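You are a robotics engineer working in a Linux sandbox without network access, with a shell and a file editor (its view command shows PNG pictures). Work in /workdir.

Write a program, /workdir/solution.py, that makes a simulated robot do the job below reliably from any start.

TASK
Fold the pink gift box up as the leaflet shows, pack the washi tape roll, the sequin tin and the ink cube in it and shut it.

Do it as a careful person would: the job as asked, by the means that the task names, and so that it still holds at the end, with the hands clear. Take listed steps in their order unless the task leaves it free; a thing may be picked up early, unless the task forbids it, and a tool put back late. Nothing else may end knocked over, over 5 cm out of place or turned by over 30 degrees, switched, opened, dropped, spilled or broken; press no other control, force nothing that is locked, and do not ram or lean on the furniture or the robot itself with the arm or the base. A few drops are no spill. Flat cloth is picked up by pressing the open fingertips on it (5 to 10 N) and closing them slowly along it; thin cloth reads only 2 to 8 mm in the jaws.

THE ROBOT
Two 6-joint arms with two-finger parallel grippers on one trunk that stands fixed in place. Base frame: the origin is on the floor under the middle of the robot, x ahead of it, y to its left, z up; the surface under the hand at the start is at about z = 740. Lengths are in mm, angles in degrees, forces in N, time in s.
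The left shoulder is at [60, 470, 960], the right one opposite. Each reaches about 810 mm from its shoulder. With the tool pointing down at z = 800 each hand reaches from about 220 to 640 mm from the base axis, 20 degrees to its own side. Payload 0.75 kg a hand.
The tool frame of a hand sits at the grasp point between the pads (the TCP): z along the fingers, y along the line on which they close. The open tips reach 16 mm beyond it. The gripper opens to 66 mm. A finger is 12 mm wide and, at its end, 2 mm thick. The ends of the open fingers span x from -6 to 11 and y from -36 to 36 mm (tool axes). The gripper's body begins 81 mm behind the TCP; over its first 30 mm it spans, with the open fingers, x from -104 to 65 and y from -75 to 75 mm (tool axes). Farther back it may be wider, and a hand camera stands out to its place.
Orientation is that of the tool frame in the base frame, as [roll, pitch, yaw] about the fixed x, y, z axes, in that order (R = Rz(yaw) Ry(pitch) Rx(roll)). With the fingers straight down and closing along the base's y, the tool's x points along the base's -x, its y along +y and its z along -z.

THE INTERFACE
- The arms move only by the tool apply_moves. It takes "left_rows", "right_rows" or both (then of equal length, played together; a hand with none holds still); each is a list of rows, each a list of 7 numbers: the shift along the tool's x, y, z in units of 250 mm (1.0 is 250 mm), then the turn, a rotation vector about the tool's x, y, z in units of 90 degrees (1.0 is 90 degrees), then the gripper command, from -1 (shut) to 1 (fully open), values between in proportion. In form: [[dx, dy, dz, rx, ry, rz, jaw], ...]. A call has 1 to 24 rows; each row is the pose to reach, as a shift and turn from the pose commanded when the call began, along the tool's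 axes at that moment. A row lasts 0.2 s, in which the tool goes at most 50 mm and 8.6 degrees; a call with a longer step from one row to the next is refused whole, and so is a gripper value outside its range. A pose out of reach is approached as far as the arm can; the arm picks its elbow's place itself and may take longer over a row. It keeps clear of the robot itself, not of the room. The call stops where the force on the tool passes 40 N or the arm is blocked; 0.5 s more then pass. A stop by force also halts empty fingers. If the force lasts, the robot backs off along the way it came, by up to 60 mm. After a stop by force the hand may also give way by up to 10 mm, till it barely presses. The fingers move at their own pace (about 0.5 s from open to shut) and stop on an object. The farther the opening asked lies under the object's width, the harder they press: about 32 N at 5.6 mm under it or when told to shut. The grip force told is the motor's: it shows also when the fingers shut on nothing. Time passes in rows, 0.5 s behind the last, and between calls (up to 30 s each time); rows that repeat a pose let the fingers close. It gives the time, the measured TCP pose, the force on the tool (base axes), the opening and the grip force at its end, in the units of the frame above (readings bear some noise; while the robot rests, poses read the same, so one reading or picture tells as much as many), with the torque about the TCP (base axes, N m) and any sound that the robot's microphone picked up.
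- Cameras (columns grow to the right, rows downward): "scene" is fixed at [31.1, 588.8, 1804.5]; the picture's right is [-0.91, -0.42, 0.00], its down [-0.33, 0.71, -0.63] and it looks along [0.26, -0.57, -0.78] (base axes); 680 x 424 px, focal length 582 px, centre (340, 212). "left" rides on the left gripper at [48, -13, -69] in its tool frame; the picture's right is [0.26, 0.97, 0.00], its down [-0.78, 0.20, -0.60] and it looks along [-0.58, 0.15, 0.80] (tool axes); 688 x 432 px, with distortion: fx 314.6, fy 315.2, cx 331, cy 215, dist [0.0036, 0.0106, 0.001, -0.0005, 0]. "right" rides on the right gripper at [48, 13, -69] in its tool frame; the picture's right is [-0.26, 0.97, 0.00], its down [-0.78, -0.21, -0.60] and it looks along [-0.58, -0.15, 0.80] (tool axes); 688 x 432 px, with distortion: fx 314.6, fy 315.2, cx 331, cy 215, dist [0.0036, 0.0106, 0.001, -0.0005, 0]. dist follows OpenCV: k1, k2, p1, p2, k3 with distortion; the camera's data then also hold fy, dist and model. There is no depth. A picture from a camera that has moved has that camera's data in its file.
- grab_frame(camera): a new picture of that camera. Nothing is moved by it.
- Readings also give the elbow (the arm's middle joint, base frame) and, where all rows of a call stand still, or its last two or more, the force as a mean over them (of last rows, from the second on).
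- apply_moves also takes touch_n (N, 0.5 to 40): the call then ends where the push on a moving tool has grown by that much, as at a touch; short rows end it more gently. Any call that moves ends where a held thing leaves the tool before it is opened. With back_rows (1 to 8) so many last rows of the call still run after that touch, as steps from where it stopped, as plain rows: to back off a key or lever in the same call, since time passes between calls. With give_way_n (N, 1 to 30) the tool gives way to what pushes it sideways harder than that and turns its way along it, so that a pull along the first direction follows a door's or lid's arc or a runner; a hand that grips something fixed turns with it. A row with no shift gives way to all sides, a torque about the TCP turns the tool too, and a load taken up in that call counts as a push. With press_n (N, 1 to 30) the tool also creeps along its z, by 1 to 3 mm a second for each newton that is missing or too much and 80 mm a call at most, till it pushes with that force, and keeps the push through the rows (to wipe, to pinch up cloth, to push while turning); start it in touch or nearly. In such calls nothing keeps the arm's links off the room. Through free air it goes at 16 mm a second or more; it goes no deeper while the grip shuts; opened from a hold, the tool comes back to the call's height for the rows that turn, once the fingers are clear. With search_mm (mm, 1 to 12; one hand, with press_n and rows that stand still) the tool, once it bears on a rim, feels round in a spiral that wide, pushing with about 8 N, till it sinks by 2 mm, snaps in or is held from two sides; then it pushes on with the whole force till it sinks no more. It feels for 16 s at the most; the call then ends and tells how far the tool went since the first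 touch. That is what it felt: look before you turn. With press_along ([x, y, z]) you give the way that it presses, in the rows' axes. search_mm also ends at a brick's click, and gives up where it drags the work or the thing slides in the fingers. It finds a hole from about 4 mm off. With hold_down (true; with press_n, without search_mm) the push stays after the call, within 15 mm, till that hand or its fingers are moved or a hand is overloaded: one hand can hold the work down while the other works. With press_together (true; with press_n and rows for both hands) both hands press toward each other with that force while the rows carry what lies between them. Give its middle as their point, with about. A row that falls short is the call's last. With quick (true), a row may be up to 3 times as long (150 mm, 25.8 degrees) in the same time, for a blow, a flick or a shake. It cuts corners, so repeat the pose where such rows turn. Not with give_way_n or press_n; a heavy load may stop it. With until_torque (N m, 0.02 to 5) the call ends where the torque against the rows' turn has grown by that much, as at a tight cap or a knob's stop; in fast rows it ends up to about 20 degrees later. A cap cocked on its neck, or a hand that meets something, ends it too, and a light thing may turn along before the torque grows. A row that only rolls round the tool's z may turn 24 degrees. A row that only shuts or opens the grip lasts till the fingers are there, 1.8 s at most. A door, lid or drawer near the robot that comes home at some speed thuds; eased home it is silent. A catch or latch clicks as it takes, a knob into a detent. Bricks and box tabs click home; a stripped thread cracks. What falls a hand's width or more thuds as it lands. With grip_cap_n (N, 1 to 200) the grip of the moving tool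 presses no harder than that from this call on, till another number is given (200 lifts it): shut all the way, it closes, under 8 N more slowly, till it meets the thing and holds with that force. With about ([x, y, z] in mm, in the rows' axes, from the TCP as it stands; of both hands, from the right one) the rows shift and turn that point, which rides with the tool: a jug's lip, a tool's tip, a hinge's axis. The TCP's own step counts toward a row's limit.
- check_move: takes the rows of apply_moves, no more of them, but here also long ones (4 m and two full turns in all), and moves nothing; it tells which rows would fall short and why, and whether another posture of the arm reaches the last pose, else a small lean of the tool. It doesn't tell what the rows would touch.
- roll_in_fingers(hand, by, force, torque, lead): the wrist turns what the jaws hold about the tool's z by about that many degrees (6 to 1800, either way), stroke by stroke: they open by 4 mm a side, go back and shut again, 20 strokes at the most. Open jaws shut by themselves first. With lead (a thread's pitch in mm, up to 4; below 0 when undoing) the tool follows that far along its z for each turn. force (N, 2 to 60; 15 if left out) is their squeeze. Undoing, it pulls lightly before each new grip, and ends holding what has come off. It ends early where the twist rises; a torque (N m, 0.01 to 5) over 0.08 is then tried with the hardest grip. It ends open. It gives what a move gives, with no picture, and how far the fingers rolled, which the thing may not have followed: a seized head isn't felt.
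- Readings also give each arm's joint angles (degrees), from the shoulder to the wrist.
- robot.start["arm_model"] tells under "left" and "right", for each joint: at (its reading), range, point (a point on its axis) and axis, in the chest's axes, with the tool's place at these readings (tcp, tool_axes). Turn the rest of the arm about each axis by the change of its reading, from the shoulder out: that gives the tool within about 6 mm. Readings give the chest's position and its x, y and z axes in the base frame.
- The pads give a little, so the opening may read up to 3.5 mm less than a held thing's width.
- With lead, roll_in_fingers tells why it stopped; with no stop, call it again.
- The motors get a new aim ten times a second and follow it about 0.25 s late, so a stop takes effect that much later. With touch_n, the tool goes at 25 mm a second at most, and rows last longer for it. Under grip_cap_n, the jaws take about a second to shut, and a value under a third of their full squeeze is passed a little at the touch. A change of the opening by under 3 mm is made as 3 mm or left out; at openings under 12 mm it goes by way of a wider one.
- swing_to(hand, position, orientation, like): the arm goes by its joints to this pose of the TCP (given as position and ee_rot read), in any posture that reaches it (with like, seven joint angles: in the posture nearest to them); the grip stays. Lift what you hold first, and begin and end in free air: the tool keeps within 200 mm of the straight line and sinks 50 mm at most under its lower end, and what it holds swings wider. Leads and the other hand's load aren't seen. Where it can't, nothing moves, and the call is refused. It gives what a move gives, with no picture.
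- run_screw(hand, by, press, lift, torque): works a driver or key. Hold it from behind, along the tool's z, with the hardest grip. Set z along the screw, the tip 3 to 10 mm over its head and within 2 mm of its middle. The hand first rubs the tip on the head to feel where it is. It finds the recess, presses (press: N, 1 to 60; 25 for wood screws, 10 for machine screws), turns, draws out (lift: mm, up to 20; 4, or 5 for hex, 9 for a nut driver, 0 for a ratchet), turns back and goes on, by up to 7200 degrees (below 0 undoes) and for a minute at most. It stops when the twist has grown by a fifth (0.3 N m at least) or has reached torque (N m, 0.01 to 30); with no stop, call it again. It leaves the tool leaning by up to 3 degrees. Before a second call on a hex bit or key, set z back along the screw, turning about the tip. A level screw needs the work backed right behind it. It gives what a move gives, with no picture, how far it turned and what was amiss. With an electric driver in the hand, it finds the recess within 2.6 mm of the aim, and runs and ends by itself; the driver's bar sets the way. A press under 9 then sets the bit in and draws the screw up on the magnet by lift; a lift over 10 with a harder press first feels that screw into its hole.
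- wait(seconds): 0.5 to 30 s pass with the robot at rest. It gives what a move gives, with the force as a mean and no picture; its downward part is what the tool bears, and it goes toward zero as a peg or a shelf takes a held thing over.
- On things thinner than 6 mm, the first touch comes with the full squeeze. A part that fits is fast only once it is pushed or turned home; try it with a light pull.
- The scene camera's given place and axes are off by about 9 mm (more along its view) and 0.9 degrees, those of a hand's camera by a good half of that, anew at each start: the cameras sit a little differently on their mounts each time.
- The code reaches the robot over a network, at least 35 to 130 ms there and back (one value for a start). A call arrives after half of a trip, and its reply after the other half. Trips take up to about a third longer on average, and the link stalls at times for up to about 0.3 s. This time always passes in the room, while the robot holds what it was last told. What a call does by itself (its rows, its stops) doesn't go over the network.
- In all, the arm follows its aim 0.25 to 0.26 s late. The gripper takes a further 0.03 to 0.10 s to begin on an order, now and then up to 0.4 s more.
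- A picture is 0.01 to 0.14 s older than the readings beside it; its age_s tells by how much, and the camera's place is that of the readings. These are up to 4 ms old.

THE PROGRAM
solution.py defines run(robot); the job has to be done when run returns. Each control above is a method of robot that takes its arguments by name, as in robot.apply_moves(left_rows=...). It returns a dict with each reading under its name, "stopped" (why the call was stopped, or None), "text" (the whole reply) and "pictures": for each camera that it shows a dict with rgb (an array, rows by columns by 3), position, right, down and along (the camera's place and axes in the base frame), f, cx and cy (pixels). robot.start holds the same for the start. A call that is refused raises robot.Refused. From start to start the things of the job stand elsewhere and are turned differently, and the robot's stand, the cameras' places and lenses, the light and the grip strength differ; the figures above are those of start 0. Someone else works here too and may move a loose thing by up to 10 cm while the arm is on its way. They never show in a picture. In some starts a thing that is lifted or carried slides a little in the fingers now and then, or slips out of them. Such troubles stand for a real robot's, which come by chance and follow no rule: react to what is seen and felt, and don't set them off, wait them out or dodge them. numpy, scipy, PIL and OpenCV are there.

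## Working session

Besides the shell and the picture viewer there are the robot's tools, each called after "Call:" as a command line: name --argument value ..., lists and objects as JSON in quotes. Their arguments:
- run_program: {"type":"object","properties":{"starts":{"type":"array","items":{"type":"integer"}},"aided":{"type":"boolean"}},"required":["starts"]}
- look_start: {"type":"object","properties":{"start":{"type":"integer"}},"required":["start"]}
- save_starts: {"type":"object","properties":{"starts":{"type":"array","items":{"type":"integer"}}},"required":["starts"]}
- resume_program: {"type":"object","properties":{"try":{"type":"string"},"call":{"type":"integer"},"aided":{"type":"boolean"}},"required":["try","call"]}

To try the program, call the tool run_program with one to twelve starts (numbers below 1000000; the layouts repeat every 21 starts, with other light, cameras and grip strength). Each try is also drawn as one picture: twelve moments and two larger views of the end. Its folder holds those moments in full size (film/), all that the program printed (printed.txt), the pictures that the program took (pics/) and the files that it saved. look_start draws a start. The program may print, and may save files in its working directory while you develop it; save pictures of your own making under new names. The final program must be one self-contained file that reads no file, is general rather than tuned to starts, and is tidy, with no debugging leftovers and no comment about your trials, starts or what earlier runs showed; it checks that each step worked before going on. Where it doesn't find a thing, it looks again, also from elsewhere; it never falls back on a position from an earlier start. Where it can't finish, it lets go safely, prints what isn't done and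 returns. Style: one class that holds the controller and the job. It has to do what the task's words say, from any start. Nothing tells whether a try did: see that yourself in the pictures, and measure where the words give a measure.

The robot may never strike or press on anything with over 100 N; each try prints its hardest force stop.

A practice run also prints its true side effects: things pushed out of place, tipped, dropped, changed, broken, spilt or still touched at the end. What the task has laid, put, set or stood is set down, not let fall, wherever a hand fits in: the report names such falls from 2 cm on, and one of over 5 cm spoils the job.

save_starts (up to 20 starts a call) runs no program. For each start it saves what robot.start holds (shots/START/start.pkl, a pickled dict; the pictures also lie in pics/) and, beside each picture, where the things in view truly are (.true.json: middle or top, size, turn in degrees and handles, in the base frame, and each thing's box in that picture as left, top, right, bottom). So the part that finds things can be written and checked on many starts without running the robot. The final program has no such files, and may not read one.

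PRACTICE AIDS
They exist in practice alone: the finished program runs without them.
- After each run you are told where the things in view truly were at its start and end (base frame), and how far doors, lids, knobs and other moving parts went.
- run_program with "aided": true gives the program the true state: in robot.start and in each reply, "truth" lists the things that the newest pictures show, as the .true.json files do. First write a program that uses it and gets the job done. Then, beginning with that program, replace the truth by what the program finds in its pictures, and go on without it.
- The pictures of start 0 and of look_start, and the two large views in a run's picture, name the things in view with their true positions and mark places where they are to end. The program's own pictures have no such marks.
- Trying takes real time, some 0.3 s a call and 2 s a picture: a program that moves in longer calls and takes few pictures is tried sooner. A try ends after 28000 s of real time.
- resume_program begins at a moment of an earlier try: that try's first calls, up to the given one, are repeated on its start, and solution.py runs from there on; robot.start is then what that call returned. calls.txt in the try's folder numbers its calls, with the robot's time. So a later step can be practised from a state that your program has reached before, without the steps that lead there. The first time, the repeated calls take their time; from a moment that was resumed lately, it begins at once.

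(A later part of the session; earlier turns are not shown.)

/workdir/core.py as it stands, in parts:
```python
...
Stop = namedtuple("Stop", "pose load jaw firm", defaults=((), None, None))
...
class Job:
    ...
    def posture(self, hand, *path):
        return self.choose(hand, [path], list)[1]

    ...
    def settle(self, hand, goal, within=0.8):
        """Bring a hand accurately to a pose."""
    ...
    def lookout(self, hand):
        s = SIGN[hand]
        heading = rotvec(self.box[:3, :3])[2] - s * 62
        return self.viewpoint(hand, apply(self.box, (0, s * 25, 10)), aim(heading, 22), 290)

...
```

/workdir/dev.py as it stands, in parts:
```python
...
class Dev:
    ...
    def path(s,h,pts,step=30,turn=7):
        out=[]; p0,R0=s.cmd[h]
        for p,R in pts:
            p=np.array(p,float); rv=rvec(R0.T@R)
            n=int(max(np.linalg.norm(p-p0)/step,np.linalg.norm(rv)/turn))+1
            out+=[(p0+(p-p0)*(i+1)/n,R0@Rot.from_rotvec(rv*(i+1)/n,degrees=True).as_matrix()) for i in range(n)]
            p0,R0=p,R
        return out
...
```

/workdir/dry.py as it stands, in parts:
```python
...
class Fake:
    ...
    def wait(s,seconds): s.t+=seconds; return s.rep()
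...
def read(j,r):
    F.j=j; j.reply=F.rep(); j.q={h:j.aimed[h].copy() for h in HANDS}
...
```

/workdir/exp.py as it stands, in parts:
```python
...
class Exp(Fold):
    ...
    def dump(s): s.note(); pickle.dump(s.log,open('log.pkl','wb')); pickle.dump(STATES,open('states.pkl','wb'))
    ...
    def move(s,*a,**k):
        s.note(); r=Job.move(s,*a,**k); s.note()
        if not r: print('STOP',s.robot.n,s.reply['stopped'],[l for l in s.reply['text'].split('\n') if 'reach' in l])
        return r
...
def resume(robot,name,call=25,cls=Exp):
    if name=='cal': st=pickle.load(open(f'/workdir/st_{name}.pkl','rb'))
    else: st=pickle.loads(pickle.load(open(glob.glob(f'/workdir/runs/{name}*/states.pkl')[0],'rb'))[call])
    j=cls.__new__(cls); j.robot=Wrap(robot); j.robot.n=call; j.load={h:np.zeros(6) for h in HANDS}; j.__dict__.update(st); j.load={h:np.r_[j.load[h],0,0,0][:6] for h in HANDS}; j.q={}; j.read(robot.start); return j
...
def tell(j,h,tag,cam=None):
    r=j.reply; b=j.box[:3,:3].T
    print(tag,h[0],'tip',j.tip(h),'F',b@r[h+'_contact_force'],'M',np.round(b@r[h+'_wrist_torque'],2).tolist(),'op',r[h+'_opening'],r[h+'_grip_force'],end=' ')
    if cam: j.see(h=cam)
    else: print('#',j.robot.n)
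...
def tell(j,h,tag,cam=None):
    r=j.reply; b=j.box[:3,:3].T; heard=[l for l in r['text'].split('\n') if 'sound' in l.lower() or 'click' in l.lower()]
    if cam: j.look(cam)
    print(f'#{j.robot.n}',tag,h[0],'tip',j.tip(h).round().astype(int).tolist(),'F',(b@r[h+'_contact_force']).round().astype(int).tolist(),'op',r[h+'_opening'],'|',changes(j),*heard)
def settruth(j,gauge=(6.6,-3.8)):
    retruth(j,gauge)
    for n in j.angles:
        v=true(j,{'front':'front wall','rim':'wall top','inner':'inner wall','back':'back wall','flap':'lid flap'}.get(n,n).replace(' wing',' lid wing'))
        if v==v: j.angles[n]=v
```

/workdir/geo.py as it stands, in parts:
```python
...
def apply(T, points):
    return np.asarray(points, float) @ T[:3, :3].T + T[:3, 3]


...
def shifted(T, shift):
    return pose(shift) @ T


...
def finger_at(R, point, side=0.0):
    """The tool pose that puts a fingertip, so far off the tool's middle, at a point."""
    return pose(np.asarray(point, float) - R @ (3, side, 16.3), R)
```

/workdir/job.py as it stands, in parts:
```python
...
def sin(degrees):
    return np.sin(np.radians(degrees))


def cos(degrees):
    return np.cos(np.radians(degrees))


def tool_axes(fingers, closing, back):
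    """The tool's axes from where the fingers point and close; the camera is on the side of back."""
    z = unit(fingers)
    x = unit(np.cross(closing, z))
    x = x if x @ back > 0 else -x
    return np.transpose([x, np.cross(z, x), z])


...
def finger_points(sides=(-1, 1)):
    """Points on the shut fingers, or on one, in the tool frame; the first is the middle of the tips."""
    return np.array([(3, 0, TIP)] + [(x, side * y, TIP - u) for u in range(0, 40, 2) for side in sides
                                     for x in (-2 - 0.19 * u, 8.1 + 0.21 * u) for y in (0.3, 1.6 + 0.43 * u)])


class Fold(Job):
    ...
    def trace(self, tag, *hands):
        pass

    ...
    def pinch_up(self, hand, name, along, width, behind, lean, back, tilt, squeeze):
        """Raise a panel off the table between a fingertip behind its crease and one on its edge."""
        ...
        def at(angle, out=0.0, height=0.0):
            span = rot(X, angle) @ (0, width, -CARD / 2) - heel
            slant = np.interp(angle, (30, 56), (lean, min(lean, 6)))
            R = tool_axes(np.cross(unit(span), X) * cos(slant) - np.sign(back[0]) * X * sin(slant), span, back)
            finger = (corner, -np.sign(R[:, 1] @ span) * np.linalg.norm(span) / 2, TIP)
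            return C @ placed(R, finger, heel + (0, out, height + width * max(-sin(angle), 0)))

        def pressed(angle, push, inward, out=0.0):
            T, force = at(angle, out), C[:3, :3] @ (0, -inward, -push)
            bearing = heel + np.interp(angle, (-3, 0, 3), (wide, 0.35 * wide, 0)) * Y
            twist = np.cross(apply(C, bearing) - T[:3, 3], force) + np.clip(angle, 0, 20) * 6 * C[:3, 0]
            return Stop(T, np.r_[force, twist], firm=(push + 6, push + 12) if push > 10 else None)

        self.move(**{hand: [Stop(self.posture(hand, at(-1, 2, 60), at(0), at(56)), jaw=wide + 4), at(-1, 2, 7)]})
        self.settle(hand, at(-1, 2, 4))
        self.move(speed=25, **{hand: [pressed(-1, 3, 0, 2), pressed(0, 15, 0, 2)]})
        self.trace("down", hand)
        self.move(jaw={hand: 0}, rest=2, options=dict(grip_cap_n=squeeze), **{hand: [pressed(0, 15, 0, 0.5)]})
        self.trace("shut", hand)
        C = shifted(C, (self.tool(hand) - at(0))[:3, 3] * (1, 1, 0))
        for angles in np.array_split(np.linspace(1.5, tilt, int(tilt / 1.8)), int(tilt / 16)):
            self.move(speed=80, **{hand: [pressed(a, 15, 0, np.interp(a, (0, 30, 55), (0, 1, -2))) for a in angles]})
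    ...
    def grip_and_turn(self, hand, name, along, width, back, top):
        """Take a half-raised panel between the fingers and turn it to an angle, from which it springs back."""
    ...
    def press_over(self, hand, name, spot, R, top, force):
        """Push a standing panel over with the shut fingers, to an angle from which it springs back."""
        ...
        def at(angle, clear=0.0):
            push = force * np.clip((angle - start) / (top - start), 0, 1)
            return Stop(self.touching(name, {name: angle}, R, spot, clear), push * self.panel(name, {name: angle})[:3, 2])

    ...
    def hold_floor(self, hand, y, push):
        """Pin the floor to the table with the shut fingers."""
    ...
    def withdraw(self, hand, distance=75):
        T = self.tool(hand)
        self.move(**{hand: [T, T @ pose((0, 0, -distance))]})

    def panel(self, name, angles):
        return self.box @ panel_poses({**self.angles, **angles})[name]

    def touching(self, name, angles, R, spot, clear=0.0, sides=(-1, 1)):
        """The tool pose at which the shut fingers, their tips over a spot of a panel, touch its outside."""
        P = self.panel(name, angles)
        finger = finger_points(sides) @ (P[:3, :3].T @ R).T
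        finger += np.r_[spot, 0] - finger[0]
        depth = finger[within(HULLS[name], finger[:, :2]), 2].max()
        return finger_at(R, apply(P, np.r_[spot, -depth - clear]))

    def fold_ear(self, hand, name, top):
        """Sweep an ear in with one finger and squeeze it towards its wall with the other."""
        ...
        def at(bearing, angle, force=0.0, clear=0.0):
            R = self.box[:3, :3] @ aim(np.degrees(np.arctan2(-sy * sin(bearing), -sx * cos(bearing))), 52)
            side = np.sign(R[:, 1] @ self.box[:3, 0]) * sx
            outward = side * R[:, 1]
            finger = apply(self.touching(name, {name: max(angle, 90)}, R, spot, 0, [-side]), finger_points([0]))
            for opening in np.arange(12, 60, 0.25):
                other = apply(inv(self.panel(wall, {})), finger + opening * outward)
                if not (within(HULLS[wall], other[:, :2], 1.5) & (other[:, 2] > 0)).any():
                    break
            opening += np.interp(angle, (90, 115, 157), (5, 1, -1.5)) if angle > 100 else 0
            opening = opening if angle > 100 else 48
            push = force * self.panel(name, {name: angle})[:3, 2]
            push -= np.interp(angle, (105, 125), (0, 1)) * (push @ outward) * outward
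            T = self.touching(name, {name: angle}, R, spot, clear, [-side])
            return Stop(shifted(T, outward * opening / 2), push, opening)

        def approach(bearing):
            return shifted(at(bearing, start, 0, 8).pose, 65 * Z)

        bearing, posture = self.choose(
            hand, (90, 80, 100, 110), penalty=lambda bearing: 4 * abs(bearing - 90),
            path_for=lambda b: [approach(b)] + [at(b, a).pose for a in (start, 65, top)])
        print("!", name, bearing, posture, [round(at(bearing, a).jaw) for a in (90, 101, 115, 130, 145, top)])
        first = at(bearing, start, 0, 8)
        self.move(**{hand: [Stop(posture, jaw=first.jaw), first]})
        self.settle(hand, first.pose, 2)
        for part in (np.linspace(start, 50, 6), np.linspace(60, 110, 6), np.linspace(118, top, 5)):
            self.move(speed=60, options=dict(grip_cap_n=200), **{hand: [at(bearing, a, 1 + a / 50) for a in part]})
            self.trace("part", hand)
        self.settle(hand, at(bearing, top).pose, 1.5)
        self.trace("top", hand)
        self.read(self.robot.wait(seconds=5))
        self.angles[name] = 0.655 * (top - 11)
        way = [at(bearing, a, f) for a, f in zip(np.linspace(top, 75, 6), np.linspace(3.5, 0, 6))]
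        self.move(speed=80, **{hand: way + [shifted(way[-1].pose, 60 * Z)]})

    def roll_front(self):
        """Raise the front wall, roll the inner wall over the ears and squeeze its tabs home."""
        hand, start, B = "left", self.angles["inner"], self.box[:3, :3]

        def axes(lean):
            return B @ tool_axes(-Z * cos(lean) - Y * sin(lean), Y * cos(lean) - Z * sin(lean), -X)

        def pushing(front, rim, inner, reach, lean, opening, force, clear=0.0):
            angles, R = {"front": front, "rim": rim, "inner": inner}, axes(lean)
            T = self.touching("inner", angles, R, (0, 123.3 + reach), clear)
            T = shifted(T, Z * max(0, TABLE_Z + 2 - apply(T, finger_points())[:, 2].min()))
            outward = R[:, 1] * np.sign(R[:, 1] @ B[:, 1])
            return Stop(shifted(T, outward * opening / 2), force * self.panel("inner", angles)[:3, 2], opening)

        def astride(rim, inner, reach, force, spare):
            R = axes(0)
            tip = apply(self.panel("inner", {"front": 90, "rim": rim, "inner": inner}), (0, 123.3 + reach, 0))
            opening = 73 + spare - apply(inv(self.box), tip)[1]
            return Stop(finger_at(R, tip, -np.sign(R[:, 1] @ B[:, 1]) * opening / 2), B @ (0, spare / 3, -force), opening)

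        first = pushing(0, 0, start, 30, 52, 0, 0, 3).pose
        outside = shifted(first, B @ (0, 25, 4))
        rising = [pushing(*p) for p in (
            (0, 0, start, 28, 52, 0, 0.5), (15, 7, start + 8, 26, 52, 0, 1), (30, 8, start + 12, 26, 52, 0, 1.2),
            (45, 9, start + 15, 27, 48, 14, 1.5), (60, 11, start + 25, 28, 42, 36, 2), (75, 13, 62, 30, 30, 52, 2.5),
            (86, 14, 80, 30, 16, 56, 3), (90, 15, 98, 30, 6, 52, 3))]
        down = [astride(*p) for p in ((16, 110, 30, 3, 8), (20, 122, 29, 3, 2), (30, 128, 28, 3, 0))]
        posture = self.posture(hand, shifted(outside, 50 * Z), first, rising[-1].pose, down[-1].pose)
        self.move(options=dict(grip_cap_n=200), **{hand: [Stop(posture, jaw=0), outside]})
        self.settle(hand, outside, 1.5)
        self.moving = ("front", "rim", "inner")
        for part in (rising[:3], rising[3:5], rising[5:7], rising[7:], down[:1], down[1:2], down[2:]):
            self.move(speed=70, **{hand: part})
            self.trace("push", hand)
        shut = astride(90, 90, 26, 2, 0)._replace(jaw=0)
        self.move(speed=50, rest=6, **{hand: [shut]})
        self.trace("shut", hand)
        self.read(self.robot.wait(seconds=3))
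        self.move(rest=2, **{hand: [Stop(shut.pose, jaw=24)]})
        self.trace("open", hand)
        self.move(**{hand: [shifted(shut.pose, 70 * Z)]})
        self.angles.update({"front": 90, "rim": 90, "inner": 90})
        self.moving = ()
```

```bash
cd /workdir && head -24 runs/053_start3/printed.txt
```

```text
! far side slant 45 [  22.5   59.5   57.9 -126.   -65.2  101.9]
#117 peek l tip [-73, 127, 162] F [4, -6, -1] op 66.1 | nS=26 box(406, 48, 6, 0)
! near side slant 17 [ 66.7  26.  115.2 -45.1  23.5  18.8]
#123 peek l tip [-74, 126, 159] F [4, -5, -1] op 66.1 | nS=64 box(409, 50, 8, 0)
#133 part l tip [87, 37, 34] F [9, -5, -4] op 0.0 | fS=101 box(409, 51, 8, 0)
#135 part l tip [59, 37, 33] F [8, -3, -1] op 0.0 | fS=135
#137 part l tip [61, 42, 23] F [10, -2, 12] op 0.0 | fFE=-18 fS=143 fBE=-18
#142 top l tip [48, 35, 18] F [15, 1, 8] op 0.0 | fFE=-69 fS=159 fBE=-71 box(408, 50, 8, 0)
#146 peek l tip [-73, 127, 161] F [4, -6, -1] op 66.1 | fS=91 fBE=-36 fFE=-34
#150 part l tip [-89, 35, 38] F [-4, 5, 3] op 0.0 | nS=91
#152 part l tip [-64, 35, 33] F [-5, 5, 4] op 0.0 | nS=129
#154 part l tip [-65, 27, 20] F [-12, 8, 18] op 0.0 | nS=144 nFE=-20 nBE=-20
#159 top l tip [-40, 39, 17] F [-7, -4, 12] op 0.0 | nFE=-66 nS=158 nBE=-67 box(419, 51, 0, 0)
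#163 peek l tip [-72, 128, 159] F [4, -5, -2] op 66.1 | nS=94 nBE=-39 nFE=-37
! near front ear 90 [ 41.6  17.  138.2 -69.8 -36.6  29.3] [48, 44, 40, 34, 26, 18]
#171 part l tip [-79, 95, 8] F [-4, 3, 3] op 47.9 | nFE=54 nS=92
#173 part l tip [-70, 55, 8] F [-3, 4, 4] op 42.0 | nFE=119 nS=91
#175 part l tip [-75, 33, 8] F [-1, 2, -1] op 18.2 | nFE=159 box(419, 50, 0, 0)
#180 top l tip [-74, 32, 10] F [3, -4, -4] op 18.5 | nS=92
#184 peek l tip [-73, 127, 158] F [0, 0, -3] op 66.1 | nFE=94
! far front ear 90 [  18.4   56.3   57.9   58.2   63.2 -100. ] [48, 44, 40, 34, 26, 18]
#191 part l tip [75, 92, 15] F [8, -2, -5] op 47.9 | fFE=61
#193 part l tip [66, 54, 18] F [-5, 4, 3] op 40.9 | fFE=119 fS=88
#195 part l tip [74, 33, 16] F [-6, 4, 3] op 17.6 | fFE=160 fS=90
```

```bash
cd /workdir
python - <<'E'
s=open('job.py').read()
s=s.replace("opening = opening if angle > 100 else 48","opening = opening if angle > 100 else np.interp(angle, (0, 50), (14, 48))")
s=s.replace("path_for=lambda b: [approach(b)] + [at(b, a).pose for a in (start, 65, top)])","path_for=lambda b: [approach(b), at(b, start, 0, 8).pose] + [at(b, a).pose for a in (20, 65, top)])")
s=s.replace("np.linspace(start, 50, 6)","np.linspace(start, 50, 8)")
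open('job.py','w').write(s)
E
cat > solution.py <<'E'
import sys; sys.path.insert(0,'/workdir')
from exp import *
def run(robot):
    j=resume(robot,'053',224)
    try: go(j)
    finally: j.dump()
def go(j):
    fake=j.robot.start.get('fake')
    quiet=lambda *a:0
    loud=lambda t,*hs:[tell(j,k,t,k) for k in hs]
    j.trace=quiet
    def peek(h):
        j.move(**{h:[Stop(j.posture(h,j.lookout(h)),jaw=66)]}); tell(j,h,'peek',h); settruth(j)
    j.angles.update({'far back ear':-36,'near back ear':95})
    j.moving=('far back ear',)
    j.fold_ear('right','far back ear',157); peek('right')
    h='left'
    j.withdraw(h); peek(h); j.moving=('inner','rim')
    for k in range(5):
        a=j.angles['inner']
        ok=j.pinch_up(h,'inner',0,43,4,0,j.box[:3,0],*((20,8) if a<3.5 else (56-a,12))); print(ok,end=' '); peek(h)
        if j.angles['inner']>19: break
    else: return
    j.hold_floor('right',-40,18)
    j.trace=lambda t,*hs:[tell(j,k,t,'scene') for k in hs]
    j.roll_front(); peek(h)
E
python dry.py
```

```text
FAILED the left hand cannot reach [419. 190. 818.] 
! far back ear 100 [ 29.5  57.6  55.3  60.5  46.9 -85.8] [48, 44, 42, 37, 31, 24]
! fold_ear:212 r [('finger/far side', 0)]
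! fold_ear:219 r [('finger/far side', 0)]
! pose [419.1 189.9 818.3] z [0.0, -0.08, -1.0] wrist d 450 [  36.2   29.6   95.8    4.1   54.2 -145.8]
! pose [419.1 187.9 757.9] z [0.0, -0.06, -1.0] wrist d 449 [  36.7   37.2   95.9    3.6   47.  -145.3]
! pose [419.5 165.7 770.5] z [-0.01, 0.75, -0.66] wrist d 584 None
! limits [[-172.0, -101.0, 19.0, -172.0, -102.0, -172.0], [172.0, 67.0, 175.0, 172.0, 123.0, 172.0]]
```

```bash
cd /workdir && sed -i 's/at(-1, 2, 60), at(0), at(56))/at(-1, 2, 60), at(0), at(tilt))/' job.py && sed -i 's/(56-a,12)/(54-a,12)/' solution.py && python dry.py
```

```text
! far back ear 100 [ 29.5  57.6  55.3  60.5  46.9 -85.8] [48, 44, 42, 37, 31, 24]
! fold_ear:212 r [('finger/far side', 0)]
! fold_ear:219 r [('finger/far side', 0)]
dry ok 112
```

Call:
resume_program --try "053_start3" --call 224 --aided true

```text
start 3: the program ran to its end; ended at 593 s after 72 calls; force stops 0; side effects: none; picture: runs/054_start3/film.png
truly, at the start (base frame, mm): pink gift box middle [416.0, 35.0, 741.0], turned 179.0 degrees; washi tape roll middle [380.0, -333.0, 750.0], turned -89.0 degrees; pink gift box inside top [416.0, 33.0, 743.0], turned 179.0 degrees; sequin tin middle [453.0, -317.0, 750.0], turned -84.0 degrees; ink cube middle [537.0, -336.0, 750.0], turned -82.0 degrees; pink gift box right side middle [312.0, 37.0, 741.0], turned to 0.0 degrees (shut 90.0, open 0.0); price board middle [409.0, -487.0, 777.0], turned -90.0 degrees; ball nut middle [329.0, -455.0, 752.0], turned -90.0 degrees; pink gift box right front ear middle [314.0, 134.0, 741.0], turned to -0.0 degrees (shut 90.0, open 0.0); pink gift box lid flap middle [411.0, -233.0, 741.0], turned to 0.0 degrees (shut 90.0, open 0.0); pink gift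 box front wall middle [418.0, 129.0, 741.0], turned to -0.0 degrees (shut 90.0, open 0.0); pink gift box right back ear middle [310.0, -57.0, 741.0], turned to 0.0 degrees (shut 90.0, open 0.0); header sign middle [489.0, -487.0, 779.0], turned -90.0 degrees; pink gift box wall top middle [419.0, 155.0, 741.0], turned to -0.0 degrees (shut 90.0, open 0.0); pink gift box back wall middle [414.0, -59.0, 741.0], turned to -0.0 degrees (shut 90.0, open 0.0); stand post middle [574.0, -452.0, 835.0], turned -90.0 degrees
truly, at the end (base frame, mm): pink gift box middle [421.0, 24.0, 742.0], turned -179.0 degrees; washi tape roll middle [380.0, -333.0, 750.0], turned -89.0 degrees; pink gift box inside top [421.0, 23.0, 743.0], turned -179.0 degrees; sequin tin middle [453.0, -317.0, 750.0], turned -84.0 degrees; ink cube middle [537.0, -336.0, 750.0], turned -82.0 degrees; pink gift box right back ear middle [365.0, -42.0, 763.0], turned to 94.5 degrees (shut 90.0, open 0.0); pink gift box right front ear middle [367.0, 90.0, 764.0], turned to 93.9 degrees (shut 90.0, open 0.0); pink gift box inner wall middle [419.0, 170.0, 742.0], turned to 0.4 degrees (shut 90.0, open 0.0); pink gift box wall top middle [419.0, 144.0, 742.0], turned to 0.1 degrees (shut 90.0, open 0.0); pink gift box right side middle [339.0, 24.0, 764.0], turned to 91.0 degrees (shut 90.0, open 0.0); pink gift box front wall middle [420.0, 119.0, 742.0], turned to -0.0 degrees (shut 90.0, open 0.0); pink gift box back wall middle [421.0, -70.0, 741.0], turned to 0.0 degrees (shut 90.0, open 0.0); pink gift box right lid wing middle [328.0, -163.0, 742.0], turned to 0.4 degrees (shut 90.0, open 0.0); pink gift box lid middle [422.0, -159.0, 741.0], turned to -0.0 degrees (shut 90.0, open 0.0); pink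 gift box left back ear middle [478.0, -42.0, 764.0], turned to 93.1 degrees (shut 90.0, open 0.0); pink gift box left front ear middle [473.0, 91.0, 764.0], turned to 93.5 degrees (shut 90.0, open 0.0)
truly, parts that move: pink gift box right side turns from 90 (shut) to 0 (open) degrees: 0 at the start, 0 to 158.3 on the way, 91 at the end; pink gift box right front ear turns from 90 (shut) to 0 (open) degrees: -0 at the start, -66.5 to 158.8 on the way, 93.9 at the end; pink gift box lid flap turns from 90 (shut) to 0 (open) degrees: 0 at the start, 0 to 0.2 on the way, 0.2 at the end; pink gift box front wall turns from 90 (shut) to 0 (open) degrees: -0 at the start, -0.3 to 1.1 on the way, -0 at the end; pink gift box right back ear turns from 90 (shut) to 0 (open) degrees: 0 at the start, -70.9 to 160.6 on the way, 94.5 at the end; pink gift box wall top turns from 90 (shut) to 0 (open) degrees: -0 at the start, -0 to 8.9 on the way, 0.1 at the end; pink gift box back wall turns from 90 (shut) to 0 (open) degrees: -0 at the start, -0.6 to 0.4 on the way, 0 at the end; pink gift box inner wall turns from 90 (shut) to 0 (open) degrees: -0 at the start, -0 to 12.6 on the way, 0.4 at the end
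! far back ear 100 [ 29.5  57.6  55.3  60.5  46.9 -85.8] [48, 44, 42, 37, 31, 24]
#236 peek r tip [-74, -127, 159] F [5, 6, -2] op 66.1 | nS=91 nBE=95 fS=89 fBE=94 nFE=94 fFE=94 box(419, 48, 1, 0)
#239 peek l tip [-73, 126, 160] F [5, -5, -2] op 65.5 |  box(418, 49, 1, 0)
True #250 peek l tip [-73, 126, 158] F [5, -4, -1] op 66.1 |  box(419, 42, 0, 0)
True #263 peek l tip [-70, 126, 160] F [5, -5, -1] op 65.5 |  box(419, 37, 0, 0)
True #274 peek l tip [-72, 127, 159] F [5, -4, -1] op 66.1 |  box(419, 33, 0, 0)
True #285 peek l tip [-72, 126, 159] F [5, -6, 0] op 66.1 |  box(420, 29, 1, 0)
True #296 peek l tip [-73, 127, 159] F [5, -4, 0] op 65.8 |  box(421, 24, 1, 0)
```

```bash
cd /workdir
python - <<'E'
s=open('job.py').read()
a=s.index('    def roll_front')
s=s[:a]+'''    def roll_front(self):
        """Raise the front wall, roll the inner wall over the ears and squeeze its tabs home."""
        hand, start, B = "left", self.angles["rim"] + self.angles["inner"], self.box[:3, :3]

        def axes(lean):
            return B @ tool_axes(-Z * cos(lean) - Y * sin(lean), Y * cos(lean) - Z * sin(lean), -X)

        def shape(front, roll):
            rim = min(roll - min(10, roll - start), 90)
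            return {"front": front, "rim": rim, "inner": roll - rim}

        def pushing(front, roll, reach, lean, opening, force, clear=0.0):
            angles, R = shape(front, roll), axes(lean)
            T = self.touching("inner", angles, R, (0, 123.3 + reach), clear)
            T = shifted(T, Z * max(0, TABLE_Z + 2 - apply(T, finger_points())[:, 2].min()))
            outward = R[:, 1] * np.sign(R[:, 1] @ B[:, 1])
            return Stop(shifted(T, outward * opening / 2), force * self.panel("inner", angles)[:3, 2], opening)

        def astride(roll, reach, force, spare):
            R = axes(0)
            tip = apply(self.panel("inner", shape(90, roll)), (0, 123.3 + reach, 0))
            opening = 73 + spare - apply(inv(self.box), tip)[1]
            return Stop(finger_at(R, tip, -np.sign(R[:, 1] @ B[:, 1]) * opening / 2), B @ (0, spare / 3, -force), opening)

        first = pushing(0, start, 30, 52, 0, 0, 3).pose
        outside = shifted(first, B @ (0, 25, 4))
        rising = [pushing(*p) for p in (
            (0, start, 28, 52, 0, 0.5), (15, start + 12, 26, 52, 0, 1), (30, start + 18, 26, 52, 0, 1.2),
            (45, start + 22, 27, 48, 14, 1.5), (60, start + 28, 28, 42, 36, 2), (78, 62, 30, 30, 52, 2.5),
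            (90, 80, 30, 18, 56, 3), (90, 105, 30, 6, 54, 4))]
        down = [astride(*p) for p in ((122, 30, 4, 6), (138, 29, 4, 2), (152, 28, 3, 0))]
        posture = self.posture(hand, shifted(outside, 50 * Z), first, rising[-1].pose, down[-1].pose)
        self.move(options=dict(grip_cap_n=200), **{hand: [Stop(posture, jaw=0), outside]})
        self.settle(hand, outside, 1.5)
        self.moving = ("front", "rim", "inner")
        for part in (rising[:3], rising[3:5], rising[5:7], rising[7:], down[:1], down[1:2], down[2:]):
            if not self.move(speed=70, **{hand: part}):
                return
            self.trace("push", hand)
        shut = astride(180, 26, 2, 0)._replace(jaw=0)
        self.move(speed=50, rest=6, **{hand: [shut]})
        self.trace("shut", hand)
        self.read(self.robot.wait(seconds=3))
        self.move(rest=2, **{hand: [Stop(shut.pose, jaw=24)]})
        self.trace("open", hand)
        self.move(**{hand: [shifted(shut.pose, 70 * Z)]})
        self.angles.update({"front": 90, "rim": 90, "inner": 90})
        self.moving = ()
'''
open('job.py','w').write(s)
E
cat > solution.py <<'E'
import sys; sys.path.insert(0,'/workdir')
from exp import *
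def run(robot):
    j=resume(robot,'054',239)
    try: go(j)
    finally: j.dump()
def go(j):
    fake=j.robot.start.get('fake')
    quiet=lambda *a:0
    loud=lambda t,*hs:[tell(j,k,t,k) for k in hs]
    j.trace=lambda t,*hs: t=='up' and loud(t,*hs)
    def peek(h):
        j.move(**{h:[Stop(j.posture(h,j.lookout(h)),jaw=66)]}); tell(j,h,'peek',h); settruth(j)
    h='left'
    j.moving=('inner','rim')
    for k in range(4):
        a=j.angles['inner']+j.angles['rim']
        ok=j.pinch_up(h,'rim',0,49.5,5,0,j.box[:3,0],*((36,8) if a<3.5 else (56-a,12))); print(ok,end=' '); peek(h)
        if j.angles['inner']+j.angles['rim']>19: break
    else: return
    j.hold_floor('right',-40,18)
    j.trace=lambda t,*hs:[tell(j,k,t,'right') for k in hs]
    j.roll_front(); peek(h)
E
python dry.py
```

```text
dry ok 87
```

Call:
resume_program --try "054_start3" --call 239 --aided true

```text
start 3: the program ran to its end; ended at 548 s after 52 calls; force stops 0; side effects: gift box is still touched; picture: runs/055_start3/film.png
truly, at the start (base frame, mm): pink gift box middle [416.0, 35.0, 741.0], turned 179.0 degrees; washi tape roll middle [380.0, -333.0, 750.0], turned -89.0 degrees; pink gift box inside top [416.0, 33.0, 743.0], turned 179.0 degrees; sequin tin middle [453.0, -317.0, 750.0], turned -84.0 degrees; ink cube middle [537.0, -336.0, 750.0], turned -82.0 degrees; pink gift box right side middle [312.0, 37.0, 741.0], turned to 0.0 degrees (shut 90.0, open 0.0); price board middle [409.0, -487.0, 777.0], turned -90.0 degrees; ball nut middle [329.0, -455.0, 752.0], turned -90.0 degrees; pink gift box right front ear middle [314.0, 134.0, 741.0], turned to -0.0 degrees (shut 90.0, open 0.0); pink gift box lid flap middle [411.0, -233.0,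 741.0], turned to 0.0 degrees (shut 90.0, open 0.0); pink gift box front wall middle [418.0, 129.0, 741.0], turned to -0.0 degrees (shut 90.0, open 0.0); pink gift box right back ear middle [310.0, -57.0, 741.0], turned to 0.0 degrees (shut 90.0, open 0.0); header sign middle [489.0, -487.0, 779.0], turned -90.0 degrees; pink gift box wall top middle [419.0, 155.0, 741.0], turned to -0.0 degrees (shut 90.0, open 0.0); pink gift box back wall middle [414.0, -59.0, 741.0], turned to -0.0 degrees (shut 90.0, open 0.0); stand post middle [574.0, -452.0, 835.0], turned -90.0 degrees
truly, at the end (base frame, mm): pink gift box middle [414.0, 10.0, 741.0], turned -176.0 degrees; washi tape roll middle [380.0, -333.0, 750.0], turned -89.0 degrees; pink gift box inside top [414.0, 8.0, 743.0], turned -176.0 degrees; sequin tin middle [453.0, -317.0, 750.0], turned -84.0 degrees; ink cube middle [537.0, -336.0, 750.0], turned -82.0 degrees; pink gift box left back ear middle [474.0, -53.0, 764.0], turned to 93.0 degrees (shut 90.0, open 0.0); pink gift box back wall middle [421.0, -84.0, 742.0], turned to 0.0 degrees (shut 90.0, open 0.0); pink gift box right back ear middle [363.0, -60.0, 763.0], turned to 94.4 degrees (shut 90.0, open 0.0); pink gift box left side middle [495.0, 16.0, 764.0], turned to 90.4 degrees (shut 90.0, open 0.0); pink gift box right side middle [333.0, 4.0, 764.0], turned to 91.7 degrees (shut 90.0, open 0.0); pink gift box left front ear middle [461.0, 82.0, 764.0], turned to 89.2 degrees (shut 90.0, open 0.0); pink gift box right front ear middle [356.0, 74.0, 763.0], turned to 89.5 degrees (shut 90.0, open 0.0); pink gift box front wall middle [407.0, 96.0, 758.0], turned to 48.3 degrees (shut 90.0, open 0.0); pink gift box inner wall middle [407.0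, 96.0, 799.0], turned to 29.6 degrees (shut 90.0, open 0.0); pink gift box wall top middle [406.0, 111.0, 779.0], turned to 52.1 degrees (shut 90.0, open 0.0); pink gift box lid middle [427.0, -173.0, 742.0], turned to -0.0 degrees (shut 90.0, open 0.0)
truly, parts that move: pink gift box right side turns from 90 (shut) to 0 (open) degrees: 0 at the start, 0 to 92.1 on the way, 91.7 at the end; pink gift box right front ear turns from 90 (shut) to 0 (open) degrees: -0 at the start, -0 to 96.2 on the way, 89.5 at the end; pink gift box lid flap turns from 90 (shut) to 0 (open) degrees: 0 at the start, 0 to 0 on the way, 0 at the end; pink gift box front wall turns from 90 (shut) to 0 (open) degrees: -0 at the start, -0.3 to 88.6 on the way, 48.3 at the end; pink gift box right back ear turns from 90 (shut) to 0 (open) degrees: 0 at the start, 0 to 95 on the way, 94.4 at the end; pink gift box wall top turns from 90 (shut) to 0 (open) degrees: -0 at the start, -0 to 96.8 on the way, 52.1 at the end; pink gift box back wall turns from 90 (shut) to 0 (open) degrees: -0 at the start, -0 to 0.2 on the way, 0 at the end; pink gift box left side turns from 90 (shut) to 0 (open) degrees: 91 at the start, 87.6 to 92 on the way, 90.4 at the end
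#248 up l tip [0, 139, 9] F [-4, 4, 19] op 53.2 | IN=9 RIM=10 nFE=94 fFE=94 nS=91 fS=89 nBE=95 box(418, 49, 0, 0)
#250 up l tip [0, 135, 16] F [-8, 9, 24] op 51.8 | IN=15 RIM=23
True #255 peek l tip [-72, 127, 159] F [5, -5, -1] op 66.1 | IN=1 RIM=9 fBE=93 box(420, 38, 1, 0)
#261 up l tip [-1, 140, 11] F [-6, 6, 21] op 51.2 | IN=12 RIM=23 box(420, 41, 1, 0)
#263 up l tip [3, 135, 17] F [-8, 10, 24] op 44.2 | IN=24 RIM=30 nFE=96 box(421, 36, 0, 0)
True #268 peek l tip [-73, 127, 159] F [4, -3, 0] op 66.1 | IN=13 RIM=10 box(422, 26, 0, 0)
#278 push l tip [1, 128, 52] F [0, 3, -4] op 0.0 | IN=22 RIM=25 FW=26 nFE=94 box(423, 26, 0, 0)
#280 push l tip [2, 99, 65] F [-1, 3, -2] op 36.1 | IN=23 RIM=26 FW=61
#282 push l tip [2, 64, 47] F [-5, 3, 4] op 56.8 | RIM=53 IN=31 FW=89
#284 push l tip [2, 68, 34] F [-5, 5, 5] op 54.0 | RIM=88 FW=84 fFE=91 fS=90
#286 push l tip [2, 65, 31] F [-3, 2, 6] op 40.3 | RIM=84 IN=48 FW=85 fFE=89 nFE=91
#288 push l tip [0, 63, 22] F [2, -3, 5] op 30.8 | RIM=96 IN=50 FW=88 nFE=90
STOP 289 stopped in row 2 (left hand): the held thing left the tool; the commanded pose is now the measured one []
#291 peek l tip [-74, 127, 158] F [5, -4, -1] op 66.1 | FW=48 IN=30 RIM=52 box(414, 10, 4, 0)
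```

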